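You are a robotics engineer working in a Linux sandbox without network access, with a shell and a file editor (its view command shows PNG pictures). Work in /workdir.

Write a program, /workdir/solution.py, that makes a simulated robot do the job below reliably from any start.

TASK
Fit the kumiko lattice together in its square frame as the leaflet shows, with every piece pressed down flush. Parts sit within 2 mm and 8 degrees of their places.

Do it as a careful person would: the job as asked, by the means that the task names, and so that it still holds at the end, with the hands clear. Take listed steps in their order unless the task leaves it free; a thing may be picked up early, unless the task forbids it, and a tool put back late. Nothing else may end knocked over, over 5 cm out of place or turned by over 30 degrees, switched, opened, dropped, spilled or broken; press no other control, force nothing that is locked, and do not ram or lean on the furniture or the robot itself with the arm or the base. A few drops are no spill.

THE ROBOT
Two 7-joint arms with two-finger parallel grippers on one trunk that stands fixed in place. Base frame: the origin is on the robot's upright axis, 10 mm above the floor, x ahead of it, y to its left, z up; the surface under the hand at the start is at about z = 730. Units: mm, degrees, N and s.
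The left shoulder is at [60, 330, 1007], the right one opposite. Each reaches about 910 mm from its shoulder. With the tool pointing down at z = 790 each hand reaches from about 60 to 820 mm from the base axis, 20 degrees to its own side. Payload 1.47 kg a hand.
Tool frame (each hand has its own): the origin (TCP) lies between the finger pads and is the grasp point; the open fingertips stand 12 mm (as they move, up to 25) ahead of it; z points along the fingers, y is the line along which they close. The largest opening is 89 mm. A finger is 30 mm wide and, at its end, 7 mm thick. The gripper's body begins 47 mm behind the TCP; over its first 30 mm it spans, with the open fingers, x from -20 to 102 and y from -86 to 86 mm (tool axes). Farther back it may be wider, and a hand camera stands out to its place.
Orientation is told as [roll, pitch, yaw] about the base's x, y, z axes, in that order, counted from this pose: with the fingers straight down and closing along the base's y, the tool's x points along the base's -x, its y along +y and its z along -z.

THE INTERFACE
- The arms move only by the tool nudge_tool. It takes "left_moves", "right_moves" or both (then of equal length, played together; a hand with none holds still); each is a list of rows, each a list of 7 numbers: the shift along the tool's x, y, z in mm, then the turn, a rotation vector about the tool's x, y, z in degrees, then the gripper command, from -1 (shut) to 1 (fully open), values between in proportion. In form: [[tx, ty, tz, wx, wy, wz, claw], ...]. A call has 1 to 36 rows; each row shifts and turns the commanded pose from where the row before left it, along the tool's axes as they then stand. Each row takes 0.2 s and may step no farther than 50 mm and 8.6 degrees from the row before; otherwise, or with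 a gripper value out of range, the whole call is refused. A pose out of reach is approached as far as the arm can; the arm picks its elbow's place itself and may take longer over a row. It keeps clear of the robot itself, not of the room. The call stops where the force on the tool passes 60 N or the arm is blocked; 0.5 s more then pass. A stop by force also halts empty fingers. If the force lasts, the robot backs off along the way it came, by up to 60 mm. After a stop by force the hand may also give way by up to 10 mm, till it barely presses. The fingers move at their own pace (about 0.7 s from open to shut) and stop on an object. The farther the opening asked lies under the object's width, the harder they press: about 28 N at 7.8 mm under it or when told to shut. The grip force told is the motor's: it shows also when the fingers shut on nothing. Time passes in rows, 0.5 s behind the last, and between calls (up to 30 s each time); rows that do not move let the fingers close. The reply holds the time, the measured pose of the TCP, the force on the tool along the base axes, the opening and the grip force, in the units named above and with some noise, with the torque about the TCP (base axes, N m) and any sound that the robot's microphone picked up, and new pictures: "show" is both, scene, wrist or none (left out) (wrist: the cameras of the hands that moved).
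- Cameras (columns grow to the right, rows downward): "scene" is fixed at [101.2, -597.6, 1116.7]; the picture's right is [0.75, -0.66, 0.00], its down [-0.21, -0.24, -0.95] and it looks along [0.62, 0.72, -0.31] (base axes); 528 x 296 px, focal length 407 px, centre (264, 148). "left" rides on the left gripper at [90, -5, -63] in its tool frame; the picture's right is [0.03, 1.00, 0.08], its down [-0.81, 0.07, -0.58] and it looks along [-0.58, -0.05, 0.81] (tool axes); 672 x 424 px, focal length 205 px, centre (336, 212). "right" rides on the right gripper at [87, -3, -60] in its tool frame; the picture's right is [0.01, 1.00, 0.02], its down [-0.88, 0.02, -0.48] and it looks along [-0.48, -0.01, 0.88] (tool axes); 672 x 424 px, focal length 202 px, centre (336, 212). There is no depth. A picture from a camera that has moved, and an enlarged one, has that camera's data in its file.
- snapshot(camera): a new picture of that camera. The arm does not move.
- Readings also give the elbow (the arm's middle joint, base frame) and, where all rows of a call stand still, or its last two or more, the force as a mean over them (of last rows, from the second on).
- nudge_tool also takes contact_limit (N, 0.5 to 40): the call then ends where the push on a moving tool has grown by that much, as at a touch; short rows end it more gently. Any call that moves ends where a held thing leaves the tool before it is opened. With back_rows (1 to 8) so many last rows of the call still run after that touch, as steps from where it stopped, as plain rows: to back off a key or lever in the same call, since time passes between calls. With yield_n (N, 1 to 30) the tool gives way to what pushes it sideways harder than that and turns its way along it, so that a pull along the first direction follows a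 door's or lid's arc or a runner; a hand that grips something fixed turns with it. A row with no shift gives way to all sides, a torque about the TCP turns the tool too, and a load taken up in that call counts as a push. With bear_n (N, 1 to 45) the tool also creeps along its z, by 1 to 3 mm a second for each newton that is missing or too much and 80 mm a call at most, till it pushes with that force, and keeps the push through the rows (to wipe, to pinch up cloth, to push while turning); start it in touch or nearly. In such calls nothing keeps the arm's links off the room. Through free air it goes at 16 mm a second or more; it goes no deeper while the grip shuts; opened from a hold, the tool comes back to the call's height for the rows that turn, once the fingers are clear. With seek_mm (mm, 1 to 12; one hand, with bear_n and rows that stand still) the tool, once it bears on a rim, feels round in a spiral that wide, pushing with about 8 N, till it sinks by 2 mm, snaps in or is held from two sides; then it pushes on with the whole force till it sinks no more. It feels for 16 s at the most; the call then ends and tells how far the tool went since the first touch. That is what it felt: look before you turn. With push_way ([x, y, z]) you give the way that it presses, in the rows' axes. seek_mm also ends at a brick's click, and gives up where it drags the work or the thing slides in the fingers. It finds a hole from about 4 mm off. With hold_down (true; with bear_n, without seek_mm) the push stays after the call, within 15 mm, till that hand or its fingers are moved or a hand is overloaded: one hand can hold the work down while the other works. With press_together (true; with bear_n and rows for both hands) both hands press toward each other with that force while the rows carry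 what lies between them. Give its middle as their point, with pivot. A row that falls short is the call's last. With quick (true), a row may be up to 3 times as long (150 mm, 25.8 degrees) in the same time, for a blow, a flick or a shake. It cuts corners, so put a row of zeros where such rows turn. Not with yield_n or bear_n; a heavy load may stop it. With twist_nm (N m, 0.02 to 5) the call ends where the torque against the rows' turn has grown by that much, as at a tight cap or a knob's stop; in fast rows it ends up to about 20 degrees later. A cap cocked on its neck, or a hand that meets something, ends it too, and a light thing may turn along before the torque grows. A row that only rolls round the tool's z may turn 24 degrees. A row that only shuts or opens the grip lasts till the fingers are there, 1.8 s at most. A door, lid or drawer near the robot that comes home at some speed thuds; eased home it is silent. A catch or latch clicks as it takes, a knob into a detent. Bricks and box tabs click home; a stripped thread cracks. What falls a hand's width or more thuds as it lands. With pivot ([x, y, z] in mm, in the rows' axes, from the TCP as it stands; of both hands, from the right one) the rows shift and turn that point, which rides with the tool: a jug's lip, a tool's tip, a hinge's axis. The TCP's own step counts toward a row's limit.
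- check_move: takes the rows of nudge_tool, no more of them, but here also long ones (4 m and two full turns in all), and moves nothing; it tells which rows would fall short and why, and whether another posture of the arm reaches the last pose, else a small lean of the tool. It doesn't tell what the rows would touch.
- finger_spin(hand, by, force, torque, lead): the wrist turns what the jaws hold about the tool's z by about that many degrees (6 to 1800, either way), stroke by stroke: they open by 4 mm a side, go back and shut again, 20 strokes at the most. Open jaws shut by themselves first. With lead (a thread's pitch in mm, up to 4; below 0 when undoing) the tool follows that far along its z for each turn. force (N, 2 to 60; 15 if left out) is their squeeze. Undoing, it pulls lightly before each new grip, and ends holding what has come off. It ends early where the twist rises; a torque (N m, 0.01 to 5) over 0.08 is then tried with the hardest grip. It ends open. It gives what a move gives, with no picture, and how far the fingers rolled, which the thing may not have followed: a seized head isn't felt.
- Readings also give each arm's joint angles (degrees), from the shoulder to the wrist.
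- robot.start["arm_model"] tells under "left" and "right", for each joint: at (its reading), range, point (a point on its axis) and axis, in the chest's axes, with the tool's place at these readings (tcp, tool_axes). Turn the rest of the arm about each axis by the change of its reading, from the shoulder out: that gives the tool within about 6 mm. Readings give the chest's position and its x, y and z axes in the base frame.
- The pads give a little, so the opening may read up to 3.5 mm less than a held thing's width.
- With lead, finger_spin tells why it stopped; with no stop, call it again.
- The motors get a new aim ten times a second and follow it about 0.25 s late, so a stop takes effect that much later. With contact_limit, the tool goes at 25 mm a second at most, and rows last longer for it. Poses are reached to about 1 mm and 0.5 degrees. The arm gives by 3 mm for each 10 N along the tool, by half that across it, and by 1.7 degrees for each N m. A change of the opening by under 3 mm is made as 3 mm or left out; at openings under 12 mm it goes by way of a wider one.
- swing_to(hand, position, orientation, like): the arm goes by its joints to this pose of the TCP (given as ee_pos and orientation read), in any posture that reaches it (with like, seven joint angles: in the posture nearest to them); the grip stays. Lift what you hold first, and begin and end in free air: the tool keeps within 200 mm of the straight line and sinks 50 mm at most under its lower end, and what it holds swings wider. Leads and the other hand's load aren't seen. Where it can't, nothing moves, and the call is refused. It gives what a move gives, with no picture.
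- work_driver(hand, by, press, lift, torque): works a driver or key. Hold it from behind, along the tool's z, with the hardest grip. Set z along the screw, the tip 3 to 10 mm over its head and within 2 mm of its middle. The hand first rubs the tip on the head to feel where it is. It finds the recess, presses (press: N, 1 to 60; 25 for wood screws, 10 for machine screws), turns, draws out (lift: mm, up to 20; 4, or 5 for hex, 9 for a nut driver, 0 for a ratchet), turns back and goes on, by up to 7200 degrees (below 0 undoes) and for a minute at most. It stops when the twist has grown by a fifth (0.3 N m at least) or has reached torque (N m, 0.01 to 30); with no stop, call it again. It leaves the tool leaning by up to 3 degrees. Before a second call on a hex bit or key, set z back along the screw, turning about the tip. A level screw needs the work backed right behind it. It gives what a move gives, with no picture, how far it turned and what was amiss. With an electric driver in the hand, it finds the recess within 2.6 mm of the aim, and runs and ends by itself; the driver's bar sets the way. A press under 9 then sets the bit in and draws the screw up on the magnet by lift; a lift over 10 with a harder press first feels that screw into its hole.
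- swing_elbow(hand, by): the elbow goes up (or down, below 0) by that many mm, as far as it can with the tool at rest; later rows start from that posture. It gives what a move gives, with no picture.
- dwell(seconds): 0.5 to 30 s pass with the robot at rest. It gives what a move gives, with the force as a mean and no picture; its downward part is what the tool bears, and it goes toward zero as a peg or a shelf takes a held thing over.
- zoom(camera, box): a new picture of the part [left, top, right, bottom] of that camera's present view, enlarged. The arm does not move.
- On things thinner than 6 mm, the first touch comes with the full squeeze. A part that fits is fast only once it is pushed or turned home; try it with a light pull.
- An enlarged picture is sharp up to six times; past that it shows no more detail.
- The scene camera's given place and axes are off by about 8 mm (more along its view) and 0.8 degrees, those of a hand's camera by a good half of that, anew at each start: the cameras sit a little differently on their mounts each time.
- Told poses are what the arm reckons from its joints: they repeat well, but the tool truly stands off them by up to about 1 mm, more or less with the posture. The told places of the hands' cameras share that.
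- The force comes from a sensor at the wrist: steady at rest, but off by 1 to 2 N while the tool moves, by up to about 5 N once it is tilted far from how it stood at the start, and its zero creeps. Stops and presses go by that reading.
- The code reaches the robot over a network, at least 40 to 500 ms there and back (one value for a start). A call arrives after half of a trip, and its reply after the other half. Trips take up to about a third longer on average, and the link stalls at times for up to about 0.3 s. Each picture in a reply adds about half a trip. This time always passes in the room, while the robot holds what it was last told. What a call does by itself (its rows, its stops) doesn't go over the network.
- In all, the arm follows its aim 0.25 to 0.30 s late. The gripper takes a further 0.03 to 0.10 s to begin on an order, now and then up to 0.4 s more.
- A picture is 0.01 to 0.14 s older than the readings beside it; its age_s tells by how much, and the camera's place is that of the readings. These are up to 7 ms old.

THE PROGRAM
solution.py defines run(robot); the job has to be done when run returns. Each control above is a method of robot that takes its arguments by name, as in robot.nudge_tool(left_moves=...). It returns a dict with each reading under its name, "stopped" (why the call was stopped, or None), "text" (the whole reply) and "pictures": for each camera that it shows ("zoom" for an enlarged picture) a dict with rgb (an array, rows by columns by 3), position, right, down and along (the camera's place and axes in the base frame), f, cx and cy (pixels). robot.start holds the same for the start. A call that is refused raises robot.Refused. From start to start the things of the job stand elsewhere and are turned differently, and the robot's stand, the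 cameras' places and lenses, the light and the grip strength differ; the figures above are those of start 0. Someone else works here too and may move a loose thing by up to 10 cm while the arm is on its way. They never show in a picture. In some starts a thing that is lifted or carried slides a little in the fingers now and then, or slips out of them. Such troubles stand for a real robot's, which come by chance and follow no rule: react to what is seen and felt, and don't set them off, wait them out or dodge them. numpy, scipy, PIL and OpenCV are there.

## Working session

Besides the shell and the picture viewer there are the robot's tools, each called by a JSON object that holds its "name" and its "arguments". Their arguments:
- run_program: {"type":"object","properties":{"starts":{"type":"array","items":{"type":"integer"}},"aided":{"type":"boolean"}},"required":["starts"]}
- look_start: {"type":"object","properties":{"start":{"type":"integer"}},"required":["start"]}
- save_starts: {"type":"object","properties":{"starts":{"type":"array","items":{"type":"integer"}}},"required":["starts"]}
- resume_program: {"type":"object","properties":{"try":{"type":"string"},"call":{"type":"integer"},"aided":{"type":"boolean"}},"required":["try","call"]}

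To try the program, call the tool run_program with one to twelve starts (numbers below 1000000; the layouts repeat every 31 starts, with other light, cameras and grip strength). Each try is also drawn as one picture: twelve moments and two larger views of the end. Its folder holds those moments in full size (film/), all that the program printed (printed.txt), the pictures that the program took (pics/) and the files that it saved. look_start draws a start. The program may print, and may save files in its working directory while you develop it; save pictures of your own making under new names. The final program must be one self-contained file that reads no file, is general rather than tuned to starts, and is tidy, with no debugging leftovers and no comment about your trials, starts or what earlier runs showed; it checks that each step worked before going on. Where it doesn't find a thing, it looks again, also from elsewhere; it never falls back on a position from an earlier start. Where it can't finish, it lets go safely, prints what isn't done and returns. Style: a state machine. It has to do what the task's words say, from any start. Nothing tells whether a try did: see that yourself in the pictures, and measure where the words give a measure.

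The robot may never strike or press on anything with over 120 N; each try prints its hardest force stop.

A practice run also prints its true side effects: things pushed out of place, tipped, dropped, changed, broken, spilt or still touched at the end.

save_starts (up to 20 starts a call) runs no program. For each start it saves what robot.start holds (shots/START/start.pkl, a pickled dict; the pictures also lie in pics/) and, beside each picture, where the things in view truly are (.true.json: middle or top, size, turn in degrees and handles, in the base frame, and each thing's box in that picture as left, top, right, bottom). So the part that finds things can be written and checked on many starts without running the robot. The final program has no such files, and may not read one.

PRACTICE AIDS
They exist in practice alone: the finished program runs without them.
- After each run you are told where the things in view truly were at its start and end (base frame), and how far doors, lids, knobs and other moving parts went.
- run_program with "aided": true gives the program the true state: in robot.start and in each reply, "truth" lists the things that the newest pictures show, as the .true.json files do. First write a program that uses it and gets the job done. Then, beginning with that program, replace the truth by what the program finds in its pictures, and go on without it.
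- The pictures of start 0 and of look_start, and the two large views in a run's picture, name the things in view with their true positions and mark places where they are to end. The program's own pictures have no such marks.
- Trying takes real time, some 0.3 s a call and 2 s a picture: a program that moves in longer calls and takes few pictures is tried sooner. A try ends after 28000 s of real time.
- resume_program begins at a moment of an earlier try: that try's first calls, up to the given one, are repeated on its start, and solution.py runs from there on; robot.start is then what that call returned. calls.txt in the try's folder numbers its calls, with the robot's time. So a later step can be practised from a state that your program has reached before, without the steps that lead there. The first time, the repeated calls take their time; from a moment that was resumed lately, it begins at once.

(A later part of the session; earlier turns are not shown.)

```bash
cd /workdir && wc -l src/*.py && cat build.sh && cat dev/tail.py
```

```text
  226 src/a_geometry.py
  193 src/b_vision.py
  291 src/c_survey.py
  194 src/d_arm.py
  260 src/e_plan.py
  461 src/f_job.py
 1625 total
#!/bin/sh
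cd /workdir; cat src/[a-y]_*.py dev/tail.py "$@" > solution.py; python -m py_compile solution.py && wc -l solution.py


# ======================= development hooks (not in the final program)
import pickle as _pk, time as _tm, zlib as _zl
np.set_printoptions(precision=2, suppress=True, linewidth=200)
_LOG = open('log.txt', 'w'); _N = [0]; _T0=_tm.time()
def log(*a): print('[%d]' % _N[0], *a, file=_LOG, flush=True)
class _Spy:
    def __init__(s, r): s._r = r; s.start = r.start; s.Refused = r.Refused
    def __getattr__(s, n):
        def f(**k):
            _N[0] += 1
            r = getattr(s._r, n)(**k)
            h = k.get('hand') or ('left' if 'left_moves' in k else 'right')
            if h + '_ee_pos' in r:
                o = {a: b for a, b in k.items() if 'moves' not in a and n == 'nudge_tool'}
                st = (r['stopped'] or '').replace('the commanded pose', '|')
                log('  .', h[0], n[:5], len(k.get(h + '_moves', [])), o or '', 't', r['clock'], r[h + '_ee_pos'], r[h + '_orientation'], 'F', r[h + '_force'], 'M', r[h + '_moment'], 'op', r[h + '_opening'], 'g', r[h + '_gripper_force'], 'q', np.round(r[h + '_joint angles']).astype(int).tolist(), st.split('|')[0].replace('the force on the tool changed by as much as was asked','TOUCH').replace('stopped in row','S'), r.get('sound', ''))
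            elif 'pictures' in r: s.last = list(r['pictures'].values())[0]
            return r
        return f
_look = Arm.look; _VF = open('views.pkl', 'wb')
def _look2(self, *a, **k):
    v = _look(self, *a, **k); v.n = _N[0]
    pic = {k: x for k, x in self.robot.last.items() if k != 'rgb'}
    _pk.dump(dict(n=_N[0], hand=self.name, pic=pic, mount=self.mount.six(), pose=self.pose.six(), open=self.opening, zoom=bool(a or k)), _VF); _VF.flush()
    return v
Arm.look = _look2
_fit = fit; _FF = open('fits.pkl', 'wb')
def _bd(b): return (b.kind, b.stance, b.pose.six())
def fit(views, group, others, spread, *a, **k):
    import sys
    fr = sys._getframe(1)
    while fr.f_code.co_name in ('<listcomp>', 'fit_piece'): fr = fr.f_back
    who = fr.f_code.co_name; g0 = [_bd(b) for b in group]; p0 = group[0].pose
    m = _fit(views, group, others, spread, *a, **k)
    if who not in ('confirm','<genexpr>'):
        _pk.dump(dict(n=_N[0], who=who, views=[v.n for v in views], before=g0, after=[_bd(b) for b in group], others=[_bd(b) for b in others], spread=spread, axes=k.get('axes') and k['axes'].six(), unit=max(group[0].shape.high[0] / np.concatenate([p[0] for p in PRISMS[group[0].kind]])[:, 0].max(), 0)), _FF); _FF.flush()
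        log('    fit', who, group[0].kind, len(group), 'moved', (p0.inv() @ group[0].pose).six(), 'sup %.2f' % m)
    return m
def desc(p):
    if isinstance(p,Shove): return 'SHOVE %s%d %s w%d t%d c%.1f op at %s'%(p.piece.kind[0],p.piece.stance,p.arm.name[0].upper(),p.way[0],p.hand.tilt(),p.cost,p.piece.pose.six().round(1))
    g=p.grasp;ro=((p.piece.pose@turn(z=p.pick.spin)@g.hand).inv()@p.pick.hand).six()[3:]
    return '%s l%d d%d m%d%s c%.1f op %.1f at %s'%(p.arm.name[0].upper(),round(g.hand.tilt()),g.depth,g.middle[0],' r%d'%norm(ro) if norm(ro)>1 else '',p.cost,p.pick.opening,p.piece.pose.six().round(1))
_isat = Arm.is_at
def _isat2(self, pose):
    m = (pose.inv() @ self.pose).six()
    if norm(m[:3]) > 5 or norm(m[3:]) > 2: log('NOTE miss', m.round(1))
    return _isat(self, pose)
Arm.is_at = _isat2
_run = run
def run(robot):
    try: _run(_Spy(robot))
    finally: log('END real %.0f' % (_tm.time() - _T0))
```

```bash
cd /workdir && cat src/a_geometry.py src/b_vision.py
```

```text
"""Fit the kumiko lattice together in its frame.

The hand cameras are calibrated on the empty frame and the loose pieces are
surveyed. Each piece is then fetched, lined up over its place by eye, let in by
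touch and pressed flush, in the leaflet's order. Job is the state machine.
"""
import functools
import itertools
from collections import Counter, namedtuple

import cv2
import numpy as np
from scipy.optimize import least_squares
from scipy.spatial.transform import Rotation

# The kit's proportions, in kit units. The size of a unit is measured on the frame.
FRAME_OUT, FRAME_IN, FRAME_SIDE, FRAME_HEIGHT = 103.0, 86.16, 22.5, 26.0
PITCH, SLOT_WIDTH, SLOT_END, HEIGHT = 60.0, 8.75, 92.5, 16.0
BAR_LENGTH, BAR_WIDTH, BAR_NOTCH = 183.76, 8.04, 8.65
CROSS_LENGTH, CROSS_WIDTH, CROSS_NOTCH = 71.83, 6.1, 6.9
DIAMOND_OUT, DIAMOND_IN = (25.6, 7.15), (21.25, 5.32)
RING_OUT, RING_IN = 25.4, 20.0
USUAL_UNIT = 1.11

# The mat under the kit, in mm.
MAT_SIZE, MAT_THICKNESS = (330.0, 730.0), 9.0

# The gripper, in mm.
FULL_OPENING, FINGER_WIDTH, FINGER_END = 88.8, 30.0, 7.0

UP = np.array([0.0, 0.0, 1.0])


# ---------------------------------------------------------------- geometry

class Pose:
    """A rigid transform. `a @ b` chains poses, or maps points out of a's axes."""

    def __init__(self, R=np.eye(3), t=(0, 0, 0)):
        self.R, self.t = np.asarray(R, float), np.asarray(t, float)

    def __matmul__(self, other):
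        if isinstance(other, Pose):
            R = self.R @ other.R
            orthonormal = 1.5 * R - 0.5 * R @ R.T @ R
            return Pose(orthonormal, self.R @ other.t + self.t)
        return np.asarray(other) @ self.R.T + self.t

    @staticmethod
    def of(six):
        return Pose(Rotation.from_rotvec(six[3:], degrees=True).as_matrix(), six[:3])

    def six(self):
        return np.r_[self.t, Rotation.from_matrix(self.R).as_rotvec(degrees=True)]

    def inv(self):
        return Pose(self.R.T, -self.t @ self.R)

    def shifted(self, by):
        return Pose(self.R, self.t + by)

    def yaw(self):
        return np.degrees(np.arctan2(self.R[1, 0] - self.R[0, 1], self.R[0, 0] + self.R[1, 1]))

    def tilt(self):
        return np.degrees(np.arccos(np.clip(self.R[2, 2], -1, 1)))


def shift(x=0.0, y=0.0, z=0.0):
    return Pose(t=(x, y, z))


def turn(x=0.0, y=0.0, z=0.0):
    return Pose(cv2.Rodrigues(np.radians([x, y, z]))[0])


def wrap(angle, period=360.0):
    return (angle + period / 2) % period - period / 2


def norm(vectors):
    return np.linalg.norm(vectors, axis=-1)


def direction(vectors):
    return vectors / (norm(vectors)[..., None] + 1e-9)


def dot(a, b):
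    return (a * b).sum(-1)


def rectangle(x0, x1, y0, y1):
    return np.array([[x0, y0], [x1, y0], [x1, y1], [x0, y1]], float)


def turned(polygon, angle):
    return polygon @ turn(z=angle).R[:2, :2].T


class Shape:
    """A solid made of convex prisms (polygon, bottom, top), with points on its edges."""

    def __init__(self, prisms, scale=1.0, roll=0):
        R = turn(x=roll).R
        self.planes = np.zeros((len(prisms), max(len(p[0]) for p in prisms) + 2, 4))
        self.planes[..., 3] = 1
        self.corners, edges = [], []
        for planes, (polygon, bottom, top) in zip(self.planes, prisms):
            low, high = (np.c_[polygon, np.full(len(polygon), z)] * scale @ R.T for z in (bottom, top))
            sides, up = direction(np.cross(low - np.roll(low, 1, 0), R[:, 2])), R[:, 2]
            normals = np.r_[sides, [up, -up]]
            planes[:len(normals)] = np.c_[normals, dot(normals, np.r_[low, high[:1], low[:1]])]
            self.corners.append(np.r_[low, high])
            for i, side in enumerate(sides):
                edges += [self._along(high[i - 1], high[i], side, up),
                          self._along(low[i - 1], low[i], side, -up),
                          self._along(low[i - 1], high[i - 1], side, sides[i - 1])]
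        self.vertices = np.concatenate(self.corners)
        self.low, self.high = self.vertices.min(0), self.vertices.max(0)
        edges = np.concatenate(edges)
        point, _, a, b = edges.transpose(1, 0, 2)
        on_a, on_b = (direction(m * dot(a, b)[:, None] - n) for m, n in ((a, b), (b, a)))
        seam = self.contains(point + 0.05 * a + 0.3 * on_a) | self.contains(point + 0.05 * b + 0.3 * on_b)
        point -= 0.07 * (a + b) * (1 - dot(a, b))[:, None]
        self.edges = edges[~seam]
        self.top_edges = self.edges[self.edges[:, 0, 2] > self.high[2] - 0.3]

    @staticmethod
    def _along(start, end, face_a, face_b):
        length = norm(end - start)
        count = max(1, int(0.8 * length ** 0.7))
        share = (0.6 + (np.arange(count) + 0.5) / count * (length - 1.2)) / length
        points = start + share[:, None] * (end - start)
        return np.stack(np.broadcast_arrays(points, direction(end - start), face_a, face_b), 1)

    def distance(self, points):
        """How far the points lie outside the solid's faces; negative within it."""
        return (self.planes[..., :3] @ points.T - self.planes[..., 3:]).max(1).min(0)

    def contains(self, points):
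        inside = ((points > self.low) & (points < self.high)).all(1)
        inside[inside] = self.distance(points[inside]) < 0
        return inside

    def hides(self, points, eye):
        rays = eye - points + 1e-7
        a, b = (self.low - points) / rays, (self.high - points) / rays
        hit = np.minimum(a, b).max(1).clip(0) < np.maximum(a, b).min(1).clip(None, 1)
        slope = self.planes[..., :3] @ rays[hit].T + 1e-9
        cut = (self.planes[..., 3:] - self.planes[..., :3] @ points[hit].T) / slope
        hit[hit] = (np.where(slope < 0, cut, 0).max(1) < np.where(slope > 0, cut, 1).min(1)).any(0)
        return hit


def frame_prisms():
    near, far = PITCH / 2 - SLOT_WIDTH / 2, PITCH / 2 + SLOT_WIDTH / 2
    rail = [rectangle(SLOT_END, FRAME_OUT, -SLOT_END, FRAME_OUT)]
    rail += [rectangle(FRAME_IN, SLOT_END, *span) for span in ((-FRAME_IN, -far), (-near, near), (far, SLOT_END))]
    floor = rectangle(-FRAME_OUT, FRAME_OUT, -FRAME_OUT, FRAME_OUT), HEIGHT / 2 - FRAME_SIDE, -HEIGHT / 2
    return [floor] + [(turned(part, 90 * k), -HEIGHT / 2, HEIGHT / 2) for k in range(4) for part in rail]


def strip_prisms(outline, teeth):
    return [(outline, -HEIGHT / 2, -0.2)] + [(tooth, -0.2, HEIGHT / 2) for tooth in teeth]


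def bar_prisms():
    end, near, far = BAR_LENGTH / 2, PITCH / 2 - BAR_NOTCH / 2, PITCH / 2 + BAR_NOTCH / 2
    parts = [rectangle(*span, -BAR_WIDTH / 2, BAR_WIDTH / 2)
             for span in ((-end, end), (-end, -far), (-near, near), (far, end))]
    return strip_prisms(parts[0], parts[1:])


def cross_prisms():
    end, side, notch = CROSS_LENGTH / 2, CROSS_WIDTH / 2, CROSS_NOTCH / 2
    arm = np.array([[end - side, -side], [end, 0], [end - side, side], [notch, side], [notch, -side]])
    return strip_prisms(np.r_[arm[:3], -arm[:3]], [arm, -arm])


def hoop_prisms(outer, inner, repeats):
    outer, inner = (np.concatenate([turned(np.array(part), 360 * k / repeats) for k in range(repeats)])
                    for part in (outer, inner))
    return [(np.array([inner[k - 1], outer[k - 1], outer[k], inner[k]]), -HEIGHT / 2, HEIGHT / 2)
            for k in range(len(outer))]


PRISMS = {
    "frame": frame_prisms(),
    "bar": bar_prisms(),
    "cross": cross_prisms(),
    "diamond": hoop_prisms(*([(a, -b), (a, b)] for a, b in (DIAMOND_OUT, DIAMOND_IN)), 4),
    "ring": hoop_prisms([(RING_OUT, 0)], [(RING_IN, 0)], 48),
}


def fingertip(opening):
    """How far the fingertips stand ahead of the TCP; they swing on an arc."""
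    return np.sqrt(55.0 ** 2 - (opening / 2 - 9.0) ** 2) - 29.9


def gripper_shape(opening):
    """The parts of the gripper that get in its camera's way, in the hand's axes."""
    y, tip = opening / 2, fingertip(opening)
    side = [(rectangle(-17, 17, y - 0.2, y + 9), tip - 45, tip + 2),
            (rectangle(-17, 17, y + 3, y + 19), tip - 70, tip - 9),
            (rectangle(-22, 22, y + 3, y + 32), tip - 75, tip - 42),
            (rectangle(-22, 22, 8, 66 + y / 2), -90, tip - 62)]
    body = rectangle(-42, 42, -70, 70), -200, -66
    return Shape([body] + side + [(-polygon, bottom, top) for polygon, bottom, top in side], roll=180)


class Body:
    """A shape at a pose. A strip's stance is its roll: notch up, sideways or down."""

    def __init__(self, kind, shape, pose, stance=0):
        self.kind, self.shape, self.pose, self.stance = kind, shape, pose, stance

    def outline(self):
        return cv2.convexHull((self.pose @ self.shape.vertices)[:, :2].astype(np.float32))[:, 0]

    def distance(self, points):
        return self.shape.distance(self.pose.inv() @ points)

    def top(self):
        return (self.pose @ self.shape.vertices)[:, 2].max()


# ------------------------------------------------------------------ vision

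def sample(image, pixels, outside=None):
    flat = pixels.astype(np.float32).reshape(len(pixels), -1, 2)
    border = cv2.BORDER_REPLICATE if outside is None else cv2.BORDER_CONSTANT
    values = cv2.remap(image, flat, None, cv2.INTER_LINEAR, borderMode=border, borderValue=(outside or 0,) * 3)
    return values.reshape(pixels.shape[:-1] + image.shape[2:])


def chroma(linear):
    """Redness and blueness of linear colours, as log ratios to green."""
    logs = np.log(linear + 0.002)
    return logs[..., ::2] - logs[..., 1:2]


class View:
    """A hand camera's picture, with the camera's pose and the gripper in front of it."""

    def __init__(self, picture, mount, gripper):
        self.image = cv2.GaussianBlur((picture["rgb"].astype(np.float32) / 255) ** 2.2, (0, 0), 0.8)
        axes = np.array([picture[name] for name in ("right", "down", "along")]).T
        self.told = Pose(Rotation.from_matrix(axes).as_matrix(), picture["position"])
        self.pose, self.gripper = self.told @ mount, gripper
        self.focal, self.centre = picture["f"], np.array([picture["cx"], picture["cy"]]) - 0.5
        self.size, self.grey = np.array(self.image.shape[1::-1]), np.full(3, 0.5 * self.image.mean())

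    def project(self, points):
        local = self.pose.inv() @ points
        return local[..., :2] / np.maximum(local[..., 2:], 1.0) * self.focal + self.centre

    def sees(self, points, bodies=()):
        pixels = self.project(points)
        seen = ((pixels > 4) & (pixels < self.size - 5)).all(1)
        for body in (self.gripper, *bodies):
            into = body.pose.inv()
            seen[seen] = ~body.shape.hides(into @ points[seen], into @ self.pose.t)
        return seen

    def mask(self, bodies):
        mask = np.zeros(self.image.shape[:2], np.uint8)
        for body in bodies:
            for corners in body.shape.corners:
                pixels = self.project(body.pose @ corners).clip(-9999, 9999)
                cv2.fillConvexPoly(mask, cv2.convexHull(pixels.round().astype(np.int32)), 1)
        return mask > 0

    def colours_at(self, points, hidden_by=()):
        """The linear colours at a grid of points; NaN where they are out of sight."""
        image = self.image.copy()
        image[self.mask([self.gripper, *hidden_by])] = np.nan
        return sample(image, self.project(points), np.nan)


def visible_edges(view, body, bodies):
    """Points, directions and weights of the body's edges that stand free in the view."""
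    point, along, a, b = (body.shape.edges @ body.pose.R.T).transpose(1, 0, 2)
    point = point + body.pose.t
    to_eye = direction(view.pose.t - point)
    facing = np.sort([dot(a, to_eye), dot(b, to_eye)], 0)
    crease = facing[0] > 0
    keep = (facing[1] > 0) & ~(crease & ((dot(a, b) > 0.9) | (facing[0] < 0.07)))
    keep[keep] = view.sees((point + 0.15 * (a + b))[keep], bodies)
    for other in bodies:
        if other is not body:
            into = other.pose.inv()
            for probe in (point + 1.3 * a - 0.8 * b, point + 1.3 * b - 0.8 * a):
                keep[keep] = ~other.shape.contains(into @ probe[keep])
    return point[keep], along[keep], np.where(crease, 0.5, 1.0)[keep]


def edge_candidates(view, pixels, across, reach):
    """Offsets along `across` and strengths (0 to 1) of the picture's edges near the pixels."""
    offsets = np.arange(-reach - 1.5, reach + 1.6, 0.5)
    along = across[:, None, ::-1] * (1, -1)
    line = pixels[:, None] + offsets[:, None] * across[:, None]
    rows = np.array([sample(view.image, line + k * along) for k in (-1.5, 0, 1.5)])
    profile = rows.mean(0)
    slope = norm(profile[:, 4:] - profile[:, :-4])
    before, here, after = slope[:, :-2], slope[:, 1:-1], slope[:, 2:]
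    place = offsets[3:-3] + (0.25 * (before - after) / np.minimum(before - 2 * here + after, -1e-9)).clip(-1, 1)
    tone = 255 * rows ** (1 / 2.2)
    contrast = norm((tone[:, :, 6:] - tone[:, :, :-6]).mean(0)) - norm(tone[2] - tone[0])[:, 3:-3]
    contrast = np.where((here >= before) & (here > after), (contrast - 2).clip(0), 0)
    best = np.argsort(-contrast, 1)[:, :4]
    contrast = np.take_along_axis(contrast, best, 1)
    return np.take_along_axis(place, best, 1), contrast / (contrast + 10)


def fit(views, group, others, spread, slop=0.15, axes=None):
    """Move the bodies of `group`, as one, till their edges lie on edges in the views.

    `spread` is how far off they may be: shift and turn in `axes`, or else in the first body's.
    `slop` is by how many mm the views may disagree with each other.
    Returns the share of their visible edges that the pictures bear out.
    """
    spread, total = np.array(spread, float), np.zeros(6)
    scatter = np.random.default_rng(0).normal(size=(96, 6)) * (np.arange(96) > 0)[:, None]
    support, pivot = 0.0, group[0].pose.inv() @ (axes or group[0].pose)
    for doubt in (1.0, 0.5, 0.0):
        anchor, found = group[0].pose @ pivot, []
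        for view, body in itertools.product(views, group):
            point, along, weight = visible_edges(view, body, [*group, *others])
            if not len(point):
                continue
            pixels = view.project(point)
            across = direction(view.project(point + 0.1 * along) - pixels)[:, ::-1] * (1, -1)
            rate = np.stack([dot(view.project(point + 0.01 * axis) - pixels, across) for axis in anchor.R.T], 1) / 0.01
            jacobian = np.c_[rate, np.radians(np.cross(anchor.inv() @ point, rate))] * spread
            noise = np.hypot(0.5, slop * norm(rate))[:, None]
            reach = min(45, 3 + round(2.5 * doubt * np.percentile(norm(jacobian), 75)))
            place, strength = edge_candidates(view, pixels, across, reach)
            found.append((jacobian / noise, place / noise, strength, weight))
        if not found:
            return 0.0
        jacobian, place, strength, weight = (np.concatenate(part).astype(np.float32) for part in zip(*found))
        steps = scatter * doubt if doubt else scatter[:1]
        products = (jacobian[:, :, None] * jacobian[:, None]).reshape(-1, 36)
        for blur in (0.5, 0.4, 0.3, 0.2, 0.15, 0.1, 0.05, 0, 0, 0):
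            width = np.hypot(1 + 2 * blur, blur * doubt * norm(jacobian))[:, None]
            miss = (place - (steps.astype(np.float32) @ jacobian.T)[..., None]) / width
            agreement = strength * np.exp(-0.5 * np.minimum(miss ** 2, 50))
            pull = 0.2 * agreement * weight[:, None] / width ** 2
            normal = (pull.sum(2) @ products).reshape(-1, 6, 6) + np.eye(6)
            steps = np.linalg.solve(normal, (dot(pull, place) @ jacobian - total)[..., None])[..., 0]
        score = agreement.max(2) @ weight
        best = np.argmax(0.3 * score - 0.5 * norm(steps + total) ** 2)
        total += steps[best]
        move = anchor @ Pose.of(steps[best] * spread) @ anchor.inv()
        for body in group:
            body.pose = move @ body.pose
        support = float(score[best] / weight.sum())
    return support


class Grid:
    """A top view's raster: rows run along the base's x, columns along its y."""

    def __init__(self, low, high, step):
        self.low, self.step = np.array(low, float), step
        self.xy = np.stack(np.meshgrid(*(np.arange(a, b, step) for a, b in zip(low, high)), indexing="ij"), -1)

    def at_height(self, z):
        return np.dstack([self.xy, np.full(self.xy.shape[:2], z)])

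    def paint(self, image, points, value):
        cells = ((points[:, :2] - self.low) / self.step * 16).round().astype(np.int32)
        cv2.fillConvexPoly(image, cv2.convexHull(cells[:, ::-1].copy()), value, cv2.LINE_AA, 4)


def spot_frame(view, unit, heights):
    """The frame's rough pose, at one of these heights, from its blue floor inside a brown rail."""
    grid, best = Grid((330, -420), (1000, 420), 3.0), (-np.inf, None)
    patch = Grid((-150, -150), (151, 151), 3.0).xy / unit
    for z in heights:
        colour = chroma(view.colours_at(grid.at_height(z)))
        blueness = colour[..., 1] - colour[..., 0]
        blueness = np.nan_to_num(np.tanh(blueness))
        for yaw in range(-45, 45, 3):
            radius = abs(turned(patch, -yaw)).max(-1)
            floor, rail = radius < FRAME_IN - 4, (radius > FRAME_IN) & (radius < FRAME_OUT)
            rim, around = floor & (radius > FRAME_IN - 24), (radius > FRAME_OUT + 2) & (radius < FRAME_OUT + 12)
            kernel = sum(gain * zone / zone.sum() for gain, zone in ((1, floor), (1, rim), (1, around), (-3, rail)))
            score = cv2.filter2D(blueness, -1, kernel, borderType=cv2.BORDER_CONSTANT)
            if score.max() > best[0]:
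                x, y = grid.xy.reshape(-1, 2)[score.argmax()]
                best = score.max(), shift(x, y, z) @ turn(z=yaw)
    return best[1]


def calibrate(sightings, top=None):
    """Solve for the kit's unit, the frame's pose and each camera's seat on its hand.

    A sighting is (hand index, the camera's told pose, the frame in camera axes and kit units).
    `top` is the height at which the frame's top was felt. Also returns how far, in mm, each sighting misses the solution.
    """
    def unpack(x):
        return x[0], shift(*x[1:4]) @ turn(z=x[4]), [Pose.of(x[5:11]), Pose.of(x[11:17])]

    def misses(x):
        unit, frame, mounts = unpack(x)
        return np.array([(frame.inv() @ told @ mounts[hand] @ Pose(seen.R, seen.t * unit)).six()
                         for hand, told, seen in sightings])

    def residuals(x):
        felt = 0 if top is None else (x[3] + x[0] * HEIGHT / 2 - top) / 0.2
        return np.r_[(misses(x) / np.repeat([0.4, 0.12], 3)).ravel(), x[5:] / np.repeat([6, 0.6, 6, 0.6], 3), felt]

    _, told, seen = sightings[0]
    first = told @ Pose(seen.R, seen.t * USUAL_UNIT)
    x = least_squares(residuals, np.r_[USUAL_UNIT, first.t, first.yaw(), np.zeros(12)], x_scale="jac").x
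    return (*unpack(x), norm(misses(x)[:, :3]))
```

```bash
cd /workdir && cat src/c_survey.py src/d_arm.py
```

```text
# ------------------------------------------------------------------ survey

COUNTS = {"bar": 4, "cross": 8, "diamond": 4, "ring": 1}
STRIPS = ("bar", "cross")
NOTCH_UP, ON_SIDE, NOTCH_DOWN = 0, 90, 180
NOTCH_SIDES = {"bar": np.add.outer([-PITCH, PITCH], [-BAR_NOTCH, BAR_NOTCH]).ravel() / 2,
               "cross": np.array([-CROSS_NOTCH, CROSS_NOTCH]) / 2}
# The rating (0 to 1) from which a fitted piece counts as seen.
SEEN = 0.35
# Weights of redness, blueness and lightness against the mat, and an offset, that tell a kind's colour.
COLOURS = {"bar": (0, -1.0, 1.1, -0.6), "cross": (1.8, -0.2, 0.1, -0.7),
           "diamond": (-3.0, -1.3, 0.6, -0.5), "ring": (1.3, 0.4, 0.2, -0.6)}
SEARCH_YAWS = {"bar": range(-90, 90, 2), "cross": range(-90, 90, 5), "diamond": range(0, 90, 9), "ring": [0]}


class Mat:
    """The mat: the pose of its top, its half sizes, and the room that the leaflet takes behind it."""

    def __init__(self, pose, half):
        self.pose, self.half = pose, half
        stand = Shape([(rectangle(0, 60, -235, 235), 0, 250)])
        self.leaflet = Body("leaflet", stand, pose @ shift(half[0] - 20) @ turn(y=21))

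    def beyond(self, points):
        """How far the points lie outside the mat's sides; negative over the mat."""
        return (abs(self.pose.inv() @ points)[..., :2] - self.half).max(-1)

    def height_of(self, points):
        """How high the points stand over the mat or, beside it, over the table."""
        return points[..., 2] - self.pose.t[2] + MAT_THICKNESS * (self.beyond(points) > 0)

    def balance(self, view, bodies):
        """Give the view the mat's colour in it, as the grey that other colours are judged by."""
        colours = view.colours_at(self.pose @ Grid(-self.half, self.half, 6.0).at_height(0), bodies)
        colours = colours[np.isfinite(colours[..., 0])]
        if len(colours) > 100:
            view.grey = np.median(colours, 0)
        return view


class Kit:
    """Makes bodies of the kit's parts at their measured size."""

    def __init__(self, unit):
        self.unit, self.shapes = unit, {}

    def body(self, kind, pose, stance=0):
        if (kind, stance) not in self.shapes:
            self.shapes[kind, stance] = Shape(PRISMS[kind], self.unit, stance)
        return Body(kind, self.shapes[kind, stance], pose, stance)


def gap(a, b):
    """The widest gap between two convex polygons along any of their sides' normals."""
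    normals = direction(np.r_[a - np.roll(a, 1, 0), b - np.roll(b, 1, 0)])[:, ::-1] * (1, -1)
    a, b = a @ normals.T, b @ normals.T
    return np.maximum(a.min(0) - b.max(0), b.min(0) - a.max(0)).max()


def blend(views, points, layers, steepness=10):
    """Merge the views' top-view layers, each counting most where it looks straight down."""
    layers = np.array(layers)
    weights = np.array([direction(view.pose.t - points)[..., 2:] ** steepness for view in views], np.float32)
    weights *= np.isfinite(layers[..., :1])
    return (np.nan_to_num(layers) * weights).sum(0) / (weights.sum(0) + 1e-9)


def find_mat(views, frame, level):
    """The grey mat under the frame: the rectangle at whose sides the wood's brown begins."""
    grid, best = Grid((-300, -480), (300, 480), 3.0), (-np.inf, None)
    for yaw in range(-15, 16):
        pose = shift(*frame.pose.t[:2], level) @ turn(z=yaw)
        points = pose @ grid.at_height(0)
        blues = [np.diff(chroma(view.colours_at(points, [frame])))[..., 0] for view in views]
        slopes = blend(views, points, [np.dstack(np.gradient(blue)) for blue in blues]).clip(-0.15, 0.15)
        sides, score = [], 0
        for profile, places in ((slopes[:, 40:-40, 0].mean(1), grid.xy[:, 0, 0]),
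                                (slopes[55:-55, :, 1].mean(0), grid.xy[0, :, 1])):
            size = np.subtract.outer(places, places) / MAT_SIZE[len(sides)]
            pairs = np.where(abs(size - 1) < 0.12, -np.subtract.outer(profile, profile), -np.inf)
            sides.append(places[list(np.unravel_index(pairs.argmax(), pairs.shape))])
            score += pairs.max()
        if score > best[0]:
            best = score, Mat(pose @ shift(*np.mean(sides, 1)), np.ptp(sides, axis=1) / 2)
    return best[1]


def edge_field(colours):
    """Edge strength (0 to 1) times the cosine and sine of twice the edge normal's angle."""
    gx, gy = np.gradient(255 * colours ** (1 / 2.2), axis=(0, 1))
    field = np.dstack([dot(gx, gx) - dot(gy, gy), 2 * dot(gx, gy)])
    size = np.sqrt(norm(field))[..., None]
    return field / (size * (size + 8) + 1e-6)


def template_peaks(field, grid, shape, yaws, count):
    """The best places (x, y, yaw) for the outline of the shape's top in an edge field."""
    edges = shape.top_edges
    radius = int(norm(shape.high[:2]) / grid.step) + 2
    best, best_yaw = np.zeros((2, *field.shape[:2]), np.float32)
    for yaw in yaws:
        cells = (turned(edges[:, 0, :2], yaw) / grid.step).round().astype(int) + radius
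        x, y = turned(edges[:, 1, :2], yaw).T
        kernel = np.zeros((2 * radius + 1, 2 * radius + 1, 2), np.float32)
        np.add.at(kernel, tuple(cells.T), np.c_[y * y - x * x, -2 * x * y] / len(edges))
        score = sum(cv2.filter2D(field[..., k], -1, kernel[..., k], borderType=cv2.BORDER_CONSTANT) for k in (0, 1))
        best_yaw[score > best] = yaw
        best = np.maximum(best, score)
    for _ in range(count):
        cell = np.unravel_index(best.argmax(), best.shape)
        if best[cell] < 0.12:
            return
        yield *grid.xy[cell], best_yaw[cell]
        taken = np.zeros(best.shape, np.uint8)
        length = 0.5 * shape.high[0]
        grid.paint(taken, turned(rectangle(-length, length, -4, 4), best_yaw[cell]) + grid.xy[cell], 255)
        best[taken > 0] = 0


def likeness(colours, grey, kind):
    """How much (0 to 1) the linear colours look like that kind of piece."""
    tint = np.concatenate([chroma(colours) - chroma(grey), np.log((colours[..., 1:2] + 0.002) / grey[1])], -1)
    return (tint @ COLOURS[kind][:3] + COLOURS[kind][3]).clip(0, 1)


def colour_share(views, piece, others):
    """The share of the piece's visible top that shows its colour."""
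    point, _, a, b = piece.shape.top_edges.transpose(1, 0, 2)
    points = piece.pose @ (point - 2.3 * (a + b) + 2.6 * UP)
    shares = [0.0]
    for view in views:
        seen = points[view.sees(points, [piece, *others])]
        if len(seen):
            shares.extend(likeness(sample(view.image, view.project(seen)), view.grey, piece.kind))
    return np.mean(shares)


def cut_strength(views, strip, others, places):
    """How clearly (0 to 1) edges run across the strip's top at these places along it."""
    points = strip.pose @ [(x, 0, strip.shape.high[2]) for x in places]
    strengths = [0.0]
    for view in views:
        seen = points[view.sees(points, others)]
        if len(seen):
            pixels = view.project(seen)
            along = direction(view.project(seen + strip.pose.R[:, 0]) - pixels)
            strengths.extend(edge_candidates(view, pixels, along, 2)[1][:, 0])
    return np.mean(strengths)


def fit_piece(views, piece, others, spread, slop):
    """Fit a loose piece; a strip on its side may have its notches on either hand."""
    twins = [Body(piece.kind, piece.shape, piece.pose @ turn(z=spin), piece.stance)
             for spin in ((0, 180) if piece.stance == ON_SIDE else (0,))]
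    supports = [fit(views, [twin], others, spread, slop=slop) for twin in twins]
    piece.pose = twins[np.argmax(supports)].pose
    return max(supports) * colour_share(views, piece, others) ** 0.7


def confirm(views, kit, piece, others, level):
    """Fit a guessed piece in the views that look most steeply down on it: (rating, piece)."""
    views = [view for view in views if view.sees(piece.pose @ piece.shape.top_edges[:, 0], others).mean() > 0.5]
    views = sorted(views, key=lambda view: -direction(view.pose.t - piece.pose.t)[2])[:4]
    length = piece.shape.high[0]
    swing = np.degrees(2.5 / length)
    spread = (3, 3, 0.3, 0.2, 0.05 * swing, swing) if level else (3, 3, 3, 5, 1.5 * swing, swing)
    if piece.kind in STRIPS and piece.stance != ON_SIDE:
        fit(views, [piece], others, spread, slop=0.8)
        notched = cut_strength(views, piece, others, kit.unit * NOTCH_SIDES[piece.kind]) > 0.15
        piece = kit.body(piece.kind, piece.pose, NOTCH_UP if notched else NOTCH_DOWN)
    rating = fit_piece(views, piece, others, spread, 0.8)
    if piece.kind in STRIPS:
        rating *= min(1, *(0.3 + 3 * cut_strength(views, piece, others, [end]) for end in (-length, length)))
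    return rating, piece


def refit(views, piece, others):
    """Fit a surveyed piece in close views, and rate it. A level piece tilts only if that fits clearly better."""
    swing, margin = np.degrees(2.5 / piece.shape.high[0]), 0.1 * (piece.pose.tilt() < 1)
    tilted = Body(piece.kind, piece.shape, piece.pose, piece.stance)
    rating = fit_piece(views, piece, others, (3, 3, 0.7, 0.3, 0.1 * swing, swing), 0.15)
    tilted_rating = fit_piece(views, tilted, others, (3, 3, 2.5, 4, swing, swing), 0.15)
    if tilted_rating > rating + margin:
        piece.pose, rating = tilted.pose, tilted_rating
    return rating


def guess_pieces(views, kit, mat, known, ground, stance):
    """Pieces whose top outline and colour show in the top view, resting that far above the mat."""
    grid = Grid(mat.pose.t[:2] - (380, 600), mat.pose.t[:2] + (270, 600), 1.5)
    points = grid.at_height(mat.pose.t[2] + ground + kit.unit * (7 if stance == ON_SIDE else HEIGHT))
    colours = [view.colours_at(points, known) for view in views]
    field = cv2.GaussianBlur(blend(views, points, [edge_field(c) for c in colours]), (0, 0), 0.7)
    beyond, on_mat = mat.beyond(points), mat.pose.inv() @ points
    zone = beyond < 110 if ground >= 0 else beyond > -110
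    zone &= (on_mat[..., 0] < mat.half[0] + 10) | (abs(on_mat[..., 1]) > 200)
    for kind, count in missing(known).items():
        if stance == ON_SIDE and kind not in STRIPS:
            continue
        alike = blend(views, points, [likeness(c, view.grey, kind)[..., None] for c, view in zip(colours, views)])
        alike = cv2.dilate(alike.astype(np.float32), np.ones((7, 7))) * zone
        model = kit.body(kind, None, stance if kind in STRIPS else 0)
        for x, y, yaw in template_peaks(field * alike[..., None], grid, model.shape, SEARCH_YAWS[kind], count + 3):
            yield kit.body(kind, shift(x, y, mat.pose.t[2] + ground + model.shape.high[2]) @ turn(z=yaw), model.stance)


def missing(bodies):
    """How many pieces of each kind the kit has besides these."""
    return Counter(COUNTS) - Counter(body.kind for body in bodies)


def best_pieces(rated, known):
    """The best rated pieces that stand apart, at most as many as are missing."""
    pieces = []
    for rating, piece in sorted(rated, key=lambda entry: -entry[0]):
        piece.info = rating
        apart = all(gap(piece.outline(), other.outline()) > -2 for other in pieces)
        if rating > SEEN and apart and missing(known + pieces)[piece.kind]:
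            pieces.append(piece)
        elif apart: REJ.append(piece)
    return pieces


def find_pieces(views, kit, mat, known, expected):
    """The loose pieces on the mat, on the table or across the mat's edge, and those of `expected` that are there."""
    rated = [confirm(views, kit, guess, known, level=False) for guess in expected]
    for sunk, stance in itertools.product((0, 0.5, 1), (NOTCH_DOWN, ON_SIDE)):
        for guess in guess_pieces(views, kit, mat, known, -sunk * MAT_THICKNESS, stance):
            middle, nearest = mat.beyond(guess.pose.t), mat.beyond(guess.pose @ guess.shape.vertices).min()
            if {0: middle < 5, 0.5: middle > -5 and nearest < 3, 1: nearest > -5}[sunk]:
                rated.append(confirm(views, kit, guess, known, level=sunk != 0.5))
    return best_pieces(rated, known)
REJ=[]


def core_points(piece, poses):
    """Points along the piece's midline for each pose, given as position, yaw, pitch and roll."""
    share = np.linspace(-1, 1, 20)
    if piece.kind in STRIPS:
        core = np.outer(share, (piece.shape.high[0], 0, 0))
    else:
        core = 0.87 * piece.shape.high[0] * np.c_[np.cos(3 * share), np.sin(3 * share), 0 * share]
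    axes = Rotation.from_euler("ZYX", poses[:, 3:], degrees=True).as_matrix()
    return core @ axes.transpose(0, 2, 1) + poses[:, None, :3]


def trace(views, ridges, piece, mat):
    """The pose, at any tilt, that lays the piece's midline best on the views' ridges of its colour."""
    def on_ridge(points):
        return blend(views, points, [sample(ridge, view.project(points), np.nan)[..., None] for view, ridge in zip(views, ridges)], 3)[..., 0]

    random, count = np.random.default_rng(0), 4000
    points = mat.pose @ random.uniform(np.r_[-mat.half, 0], np.r_[mat.half, 50], (count, 50, 3))
    seeds = points.reshape(-1, 3)[np.argsort(-on_ridge(points).ravel())[:count // 20]].repeat(20, 0)
    swing = np.degrees(1 / piece.shape.high[0])
    poses = np.c_[0 * seeds, random.uniform(0, 180, count), random.normal(0, 10 * swing, (count, 2))]
    poses[:, :3] = seeds - core_points(piece, poses)[np.arange(count), np.arange(count) % 20]
    for reach in (8, 6, 4, 3, 2, 1, 0):
        best = poses[np.argsort(-on_ridge(core_points(piece, poses)).mean(1))[:30]]
        poses = np.r_[best, best.repeat(50, 0) + random.normal(0, reach, (1500, 6)) * np.repeat([1, swing], 3)]
    roll = 0 if piece.kind in STRIPS else poses[0, 5]
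    return shift(*poses[0, :3]) @ turn(z=poses[0, 3]) @ turn(y=poses[0, 4]) @ turn(x=roll)


def ridge_map(view, kind, known):
    """How much the view shows, at each pixel, a stripe of that kind's colour that no known piece explains."""
    explained = view.mask([body for body in known if body.kind == kind]).astype(np.uint8)
    alike = (likeness(view.image, view.grey, kind) * (1 - cv2.dilate(explained, np.ones((5, 5))))).astype(np.float32)
    ridge = cv2.GaussianBlur(alike, (0, 0), 4) - cv2.GaussianBlur(alike, (0, 0), 16)
    ridge[view.mask([view.gripper])] = np.nan
    return ridge


def find_strays(views, kit, mat, known):
    """Missing pieces that lie on the frame or lean on something."""
    rated = []
    for kind, count in missing(known).items():
        traced = []
        for _ in range(count + 1):
            pose = trace(views, [ridge_map(view, kind, known + traced) for view in views], kit.body(kind, None), mat)
            if kind in STRIPS:
                guesses = [kit.body(kind, pose @ turn(x=roll), stance) for roll in (0, 30, -30) for stance in (NOTCH_DOWN, ON_SIDE)]
            else:
                guesses = [kit.body(kind, pose @ turn(z=yaw)) for yaw in SEARCH_YAWS[kind]]
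            fits = [confirm(views, kit, guess, known, level=False) for guess in guesses]
            rated.append(confirm(views, kit, max(fits, key=lambda entry: entry[0])[1], known, level=False))
            traced.append(rated[-1][1])
            log('NOTE stray', kind, traced[-1].stance, traced[-1].pose.t.round(), 'tilt %.0f' % traced[-1].pose.tilt(), 'r %.2f' % rated[-1][0])
    return best_pieces(rated, known)


# -------------------------------------------------------------------- arms

FLIP = np.array([1.0, -1.0, -1.0])
# The outermost points of the gripper's body and camera, in the hand's axes.
BULK = np.array([(x, side * y, z) for side in (-1, 1)
                 for x, y, z in ((106, 48, 47), (118, 48, 85), (40, 70, 60), (0, 88, 45), (-40, 70, 60))])
NO_LOAD = np.zeros((0, 3))


class Trouble(Exception):
    """A step did not work out."""


def hand_pose(position, yaw=0.0, lean=0.0):
    return shift(*position) @ turn(z=yaw) @ turn(y=-lean)


def release_opening(width):
    return max(width + 4.5, 12.5)


class Arm:
    """One arm. A hand's pose is its TCP's, with z up the fingers and x toward the camera."""

    def __init__(self, robot, name):
        self.robot, self.name, self.side = robot, name, 1 if name == "left" else -1
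        self.shoulder = np.array([60.0, 330.0 * self.side, 1007.0])
        self.rest = hand_pose((400, 360 * self.side, 1000))
        self.read(robot.start)
        self.asked_opening, self.mount = FULL_OPENING, Pose()
        self.obstacles, self.load, self.load_width = [], NO_LOAD, 0.0
        self.lens = View(robot.start["pictures"][name], self.mount, None)
        self.bracket = self.pose.inv() @ self.lens.told

    def read(self, reply):
        def value(key):
            return np.array(reply[f"{self.name}_{key}"], float)
        R = Rotation.from_euler("xyz", value("orientation"), degrees=True).as_matrix()
        self.pose = Pose(R, value("ee_pos")) @ turn(z=180)
        self.opening, self.joints, self.stopped = float(value("opening")), value("joint angles"), reply["stopped"]

    def slack(self, pose):
        """How many mm of reach are left at the pose."""
        wrist = pose.t + 247 * pose.R[:, 2] - self.shoulder
        axial = wrist @ pose.R[:, 2]
        return 649 - np.hypot(axial, np.sqrt(wrist @ wrist - axial ** 2) - 76)

    def clearance(self, pose):
        """How far the gripper and its load keep from the obstacles at the pose."""
        return min((body.distance(pose @ np.r_[BULK, self.load]).min() for body in self.obstacles), default=np.inf)

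    def strain(self, pose):
        """What the pose costs the arm; infinite where the arm can't take it."""
        wrist, slack = pose.t + 247 * pose.R[:, 2] - self.shoulder, self.slack(pose)
        twist = wrap(pose.yaw() - np.degrees(np.arctan2(wrist[1], wrist[0])))
        margin = min(slack, 400 - slack, 3 * (135 - abs(twist)))
        return 12 / margin if margin > 10 and self.clearance(pose) > 4 else np.inf

    def drawn_in(self, pose, margin=6.0):
        """The pose, drawn toward the shoulder till it is in reach and clear of the obstacles."""
        for _ in range(60):
            if min(self.slack(pose), self.clearance(pose)) > margin:
                break
            pose = pose.shifted(5 * direction((self.shoulder - pose.t) * (1, 1, 0)))
        return pose

    def follow(self, poses, step=45.0, **options):
        """Go straight from pose to pose; returns why the move was stopped, if it was."""
        if not all(self.slack(pose) > -30 for pose in poses):
            raise Trouble("a pose is out of reach")
        rows, claw = [], 2 * self.asked_opening / FULL_OPENING - 1
        for start, end in zip([self.pose, *poses], poses):
            whole = (start.inv() @ end).six()
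            count = int(max(norm(whole[:3]) / step, norm(whole[3:]) / 8)) + 1
            for k in range(count):
                row = (Pose.of(whole * k / count).inv() @ Pose.of(whole * (k + 1) / count)).six()
                rows.append([*(row * np.tile(FLIP, 2)).tolist(), claw])
        for first in range(0, len(rows), 36):
            self.read(self.robot.nudge_tool(**{f"{self.name}_moves": rows[first:first + 36]}, **options))
            if self.opening < self.load_width - 3:
                self.load, self.load_width = NO_LOAD, 0.0
                raise Trouble("the piece slipped out of the fingers")
            if self.stopped:
                break
        return self.stopped

    def is_at(self, pose):
        miss = (pose.inv() @ self.pose).six()
        return norm(miss[:3]) < 8 and norm(miss[3:]) < 3

    def move(self, *poses, step=45.0):
        """Go through the poses in free air, and make sure of arriving."""
        for way in (poses, poses[-1:]):
            if self.follow([*way, way[-1]], step):
                raise Trouble(self.stopped)
            if self.is_at(way[-1]):
                return
        raise Trouble("the arm fell short of a pose")

    def rise(self, height):
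        """Draw the hand straight up. A push has to ease first, and parting from a piece may stop the move."""
        target = self.pose.shifted(UP * height)
        for _ in range(4):
            self.follow([target], 6.0)
            if self.pose.t[2] > target.t[2] - 3:
                return
        raise Trouble("the hand does not come free")

    def travel(self, target, height=0.0, step=45.0):
        """Rise to the height, cross over with the wrist turning its free way round, and sink."""
        ends = [pose.shifted(UP * max(0, height - pose.t[2])) for pose in (self.pose, target)]
        yaws = [wrap(pose.yaw() + 20 * self.side) - 20 * self.side for pose in ends]
        start, end = (np.r_[(pose @ turn(z=-yaw)).six(), yaw] for pose, yaw in zip(ends, yaws))
        count = int(max(norm((end - start)[:3]) / step, norm((end - start)[3:]) / 7)) + 1
        way = [self.drawn_in(Pose.of(x[:6]) @ turn(z=x[6])) for x in np.linspace(start, end, count + 1)[1:-1]]
        self.move(ends[0], ends[0], *way, ends[1], ends[1], target, step=step)

    def touch(self, target, force=2.5, step=2.0):
        """Go to the target, feeling ahead; returns whether something was met."""
        return bool(self.follow([target], step, contact_limit=force))

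    def bear(self, poses, force):
        """Go through the poses while pushing straight down with that force."""
        self.follow(poses, bear_n=force, push_way=(-UP @ self.pose.R * FLIP).tolist())

    def grip(self, opening):
        self.asked_opening = float(np.clip(opening, 0, FULL_OPENING))
        self.follow([self.pose] * 2)

    def take(self, width, load):
        """Shut the fingers on a piece; `load` is its corners in the hand's axes. Returns whether it is held."""
        opening = self.asked_opening
        self.grip(0)
        if abs(self.opening - width) > 2:
            self.grip(opening)
            return False
        self.load, self.load_width = load, width
        return True

    def let_go(self):
        opening, self.load, self.load_width = release_opening(self.load_width), NO_LOAD, 0.0
        self.grip(opening)

    def press(self, point, opening=0.0, force=10.0):
        """Press on the point with the fingertips; returns how much higher than that they came to rest.

        Shut fingers don't press on what stands far proud, as they would tip it over.
        """
        hands = (hand_pose(point, self.pose.yaw() + twist, lean) @ shift(FINGER_WIDTH / 2 * (lean > 0), 0, fingertip(opening))
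                 for lean, twist in itertools.product(range(0, 55, 6), (0, 45, -45, 90, -90)))
        hand = next((hand for hand in hands if self.strain(hand) < np.inf), None)
        if not hand:
            raise Trouble("a piece is out of reach for pressing")
        if self.asked_opening != opening:
            self.grip(opening)
        self.travel(hand.shifted(UP * 20), hand.t[2] + 20)
        self.touch(hand.shifted(-4 * UP), step=2.5)
        if opening or self.pose.t[2] - hand.t[2] < 5:
            self.bear([self.pose] * 6, force)
        proud = self.pose.t[2] - hand.t[2]
        log('RES press %.1f' % proud)
        self.rise(15)
        return proud

    def unwind(self):
        """Draw in a hand that stands far out to its side, turning the wrist toward the middle of its range."""
        if abs(self.pose.t[1]) > 400:
            winding = np.sign(self.robot.start["arm_model"][self.name]["axis"][6][2] * self.joints[6])
            self.move(hand_pose((430, 350 * self.side, 1020), self.pose.yaw() - 40 * winding))

    def straighten(self):
        """Swing into an elbow-up posture, with the camera on the hand's far side."""
        self.read(self.robot.swing_to(hand=self.name, position=[480, 290 * self.side, 1000],
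                                      orientation=[0, 0, 180], like=[0, 0, 0, 110, 0, 60, 45 * self.side]))
        if self.stopped:
            raise Trouble(self.stopped)

    def park(self):
        if norm(self.pose.t - self.rest.t) > 20:
            self.travel(self.rest, min(self.pose.t[2] + 70, self.rest.t[2]))

    def look(self, at=None, focal=None):
        """Take a picture, enlarged to that focal length round a point if one is given."""
        if at is None:
            picture = self.robot.snapshot(camera=self.name)["pictures"][self.name]
        else:
            self.lens.pose = self.pose @ self.bracket @ self.mount
            half = self.lens.size / 2 * min(1, self.lens.focal / focal)
            middle = self.lens.project(at).clip(half, self.lens.size - half)
            box = np.r_[middle - half, middle + half].clip(0, np.tile(self.lens.size, 2)).tolist()
            picture = self.robot.zoom(camera=self.name, box=box)["pictures"]["zoom"]
        return View(picture, self.mount, Body("gripper", gripper_shape(self.opening), self.pose))
```

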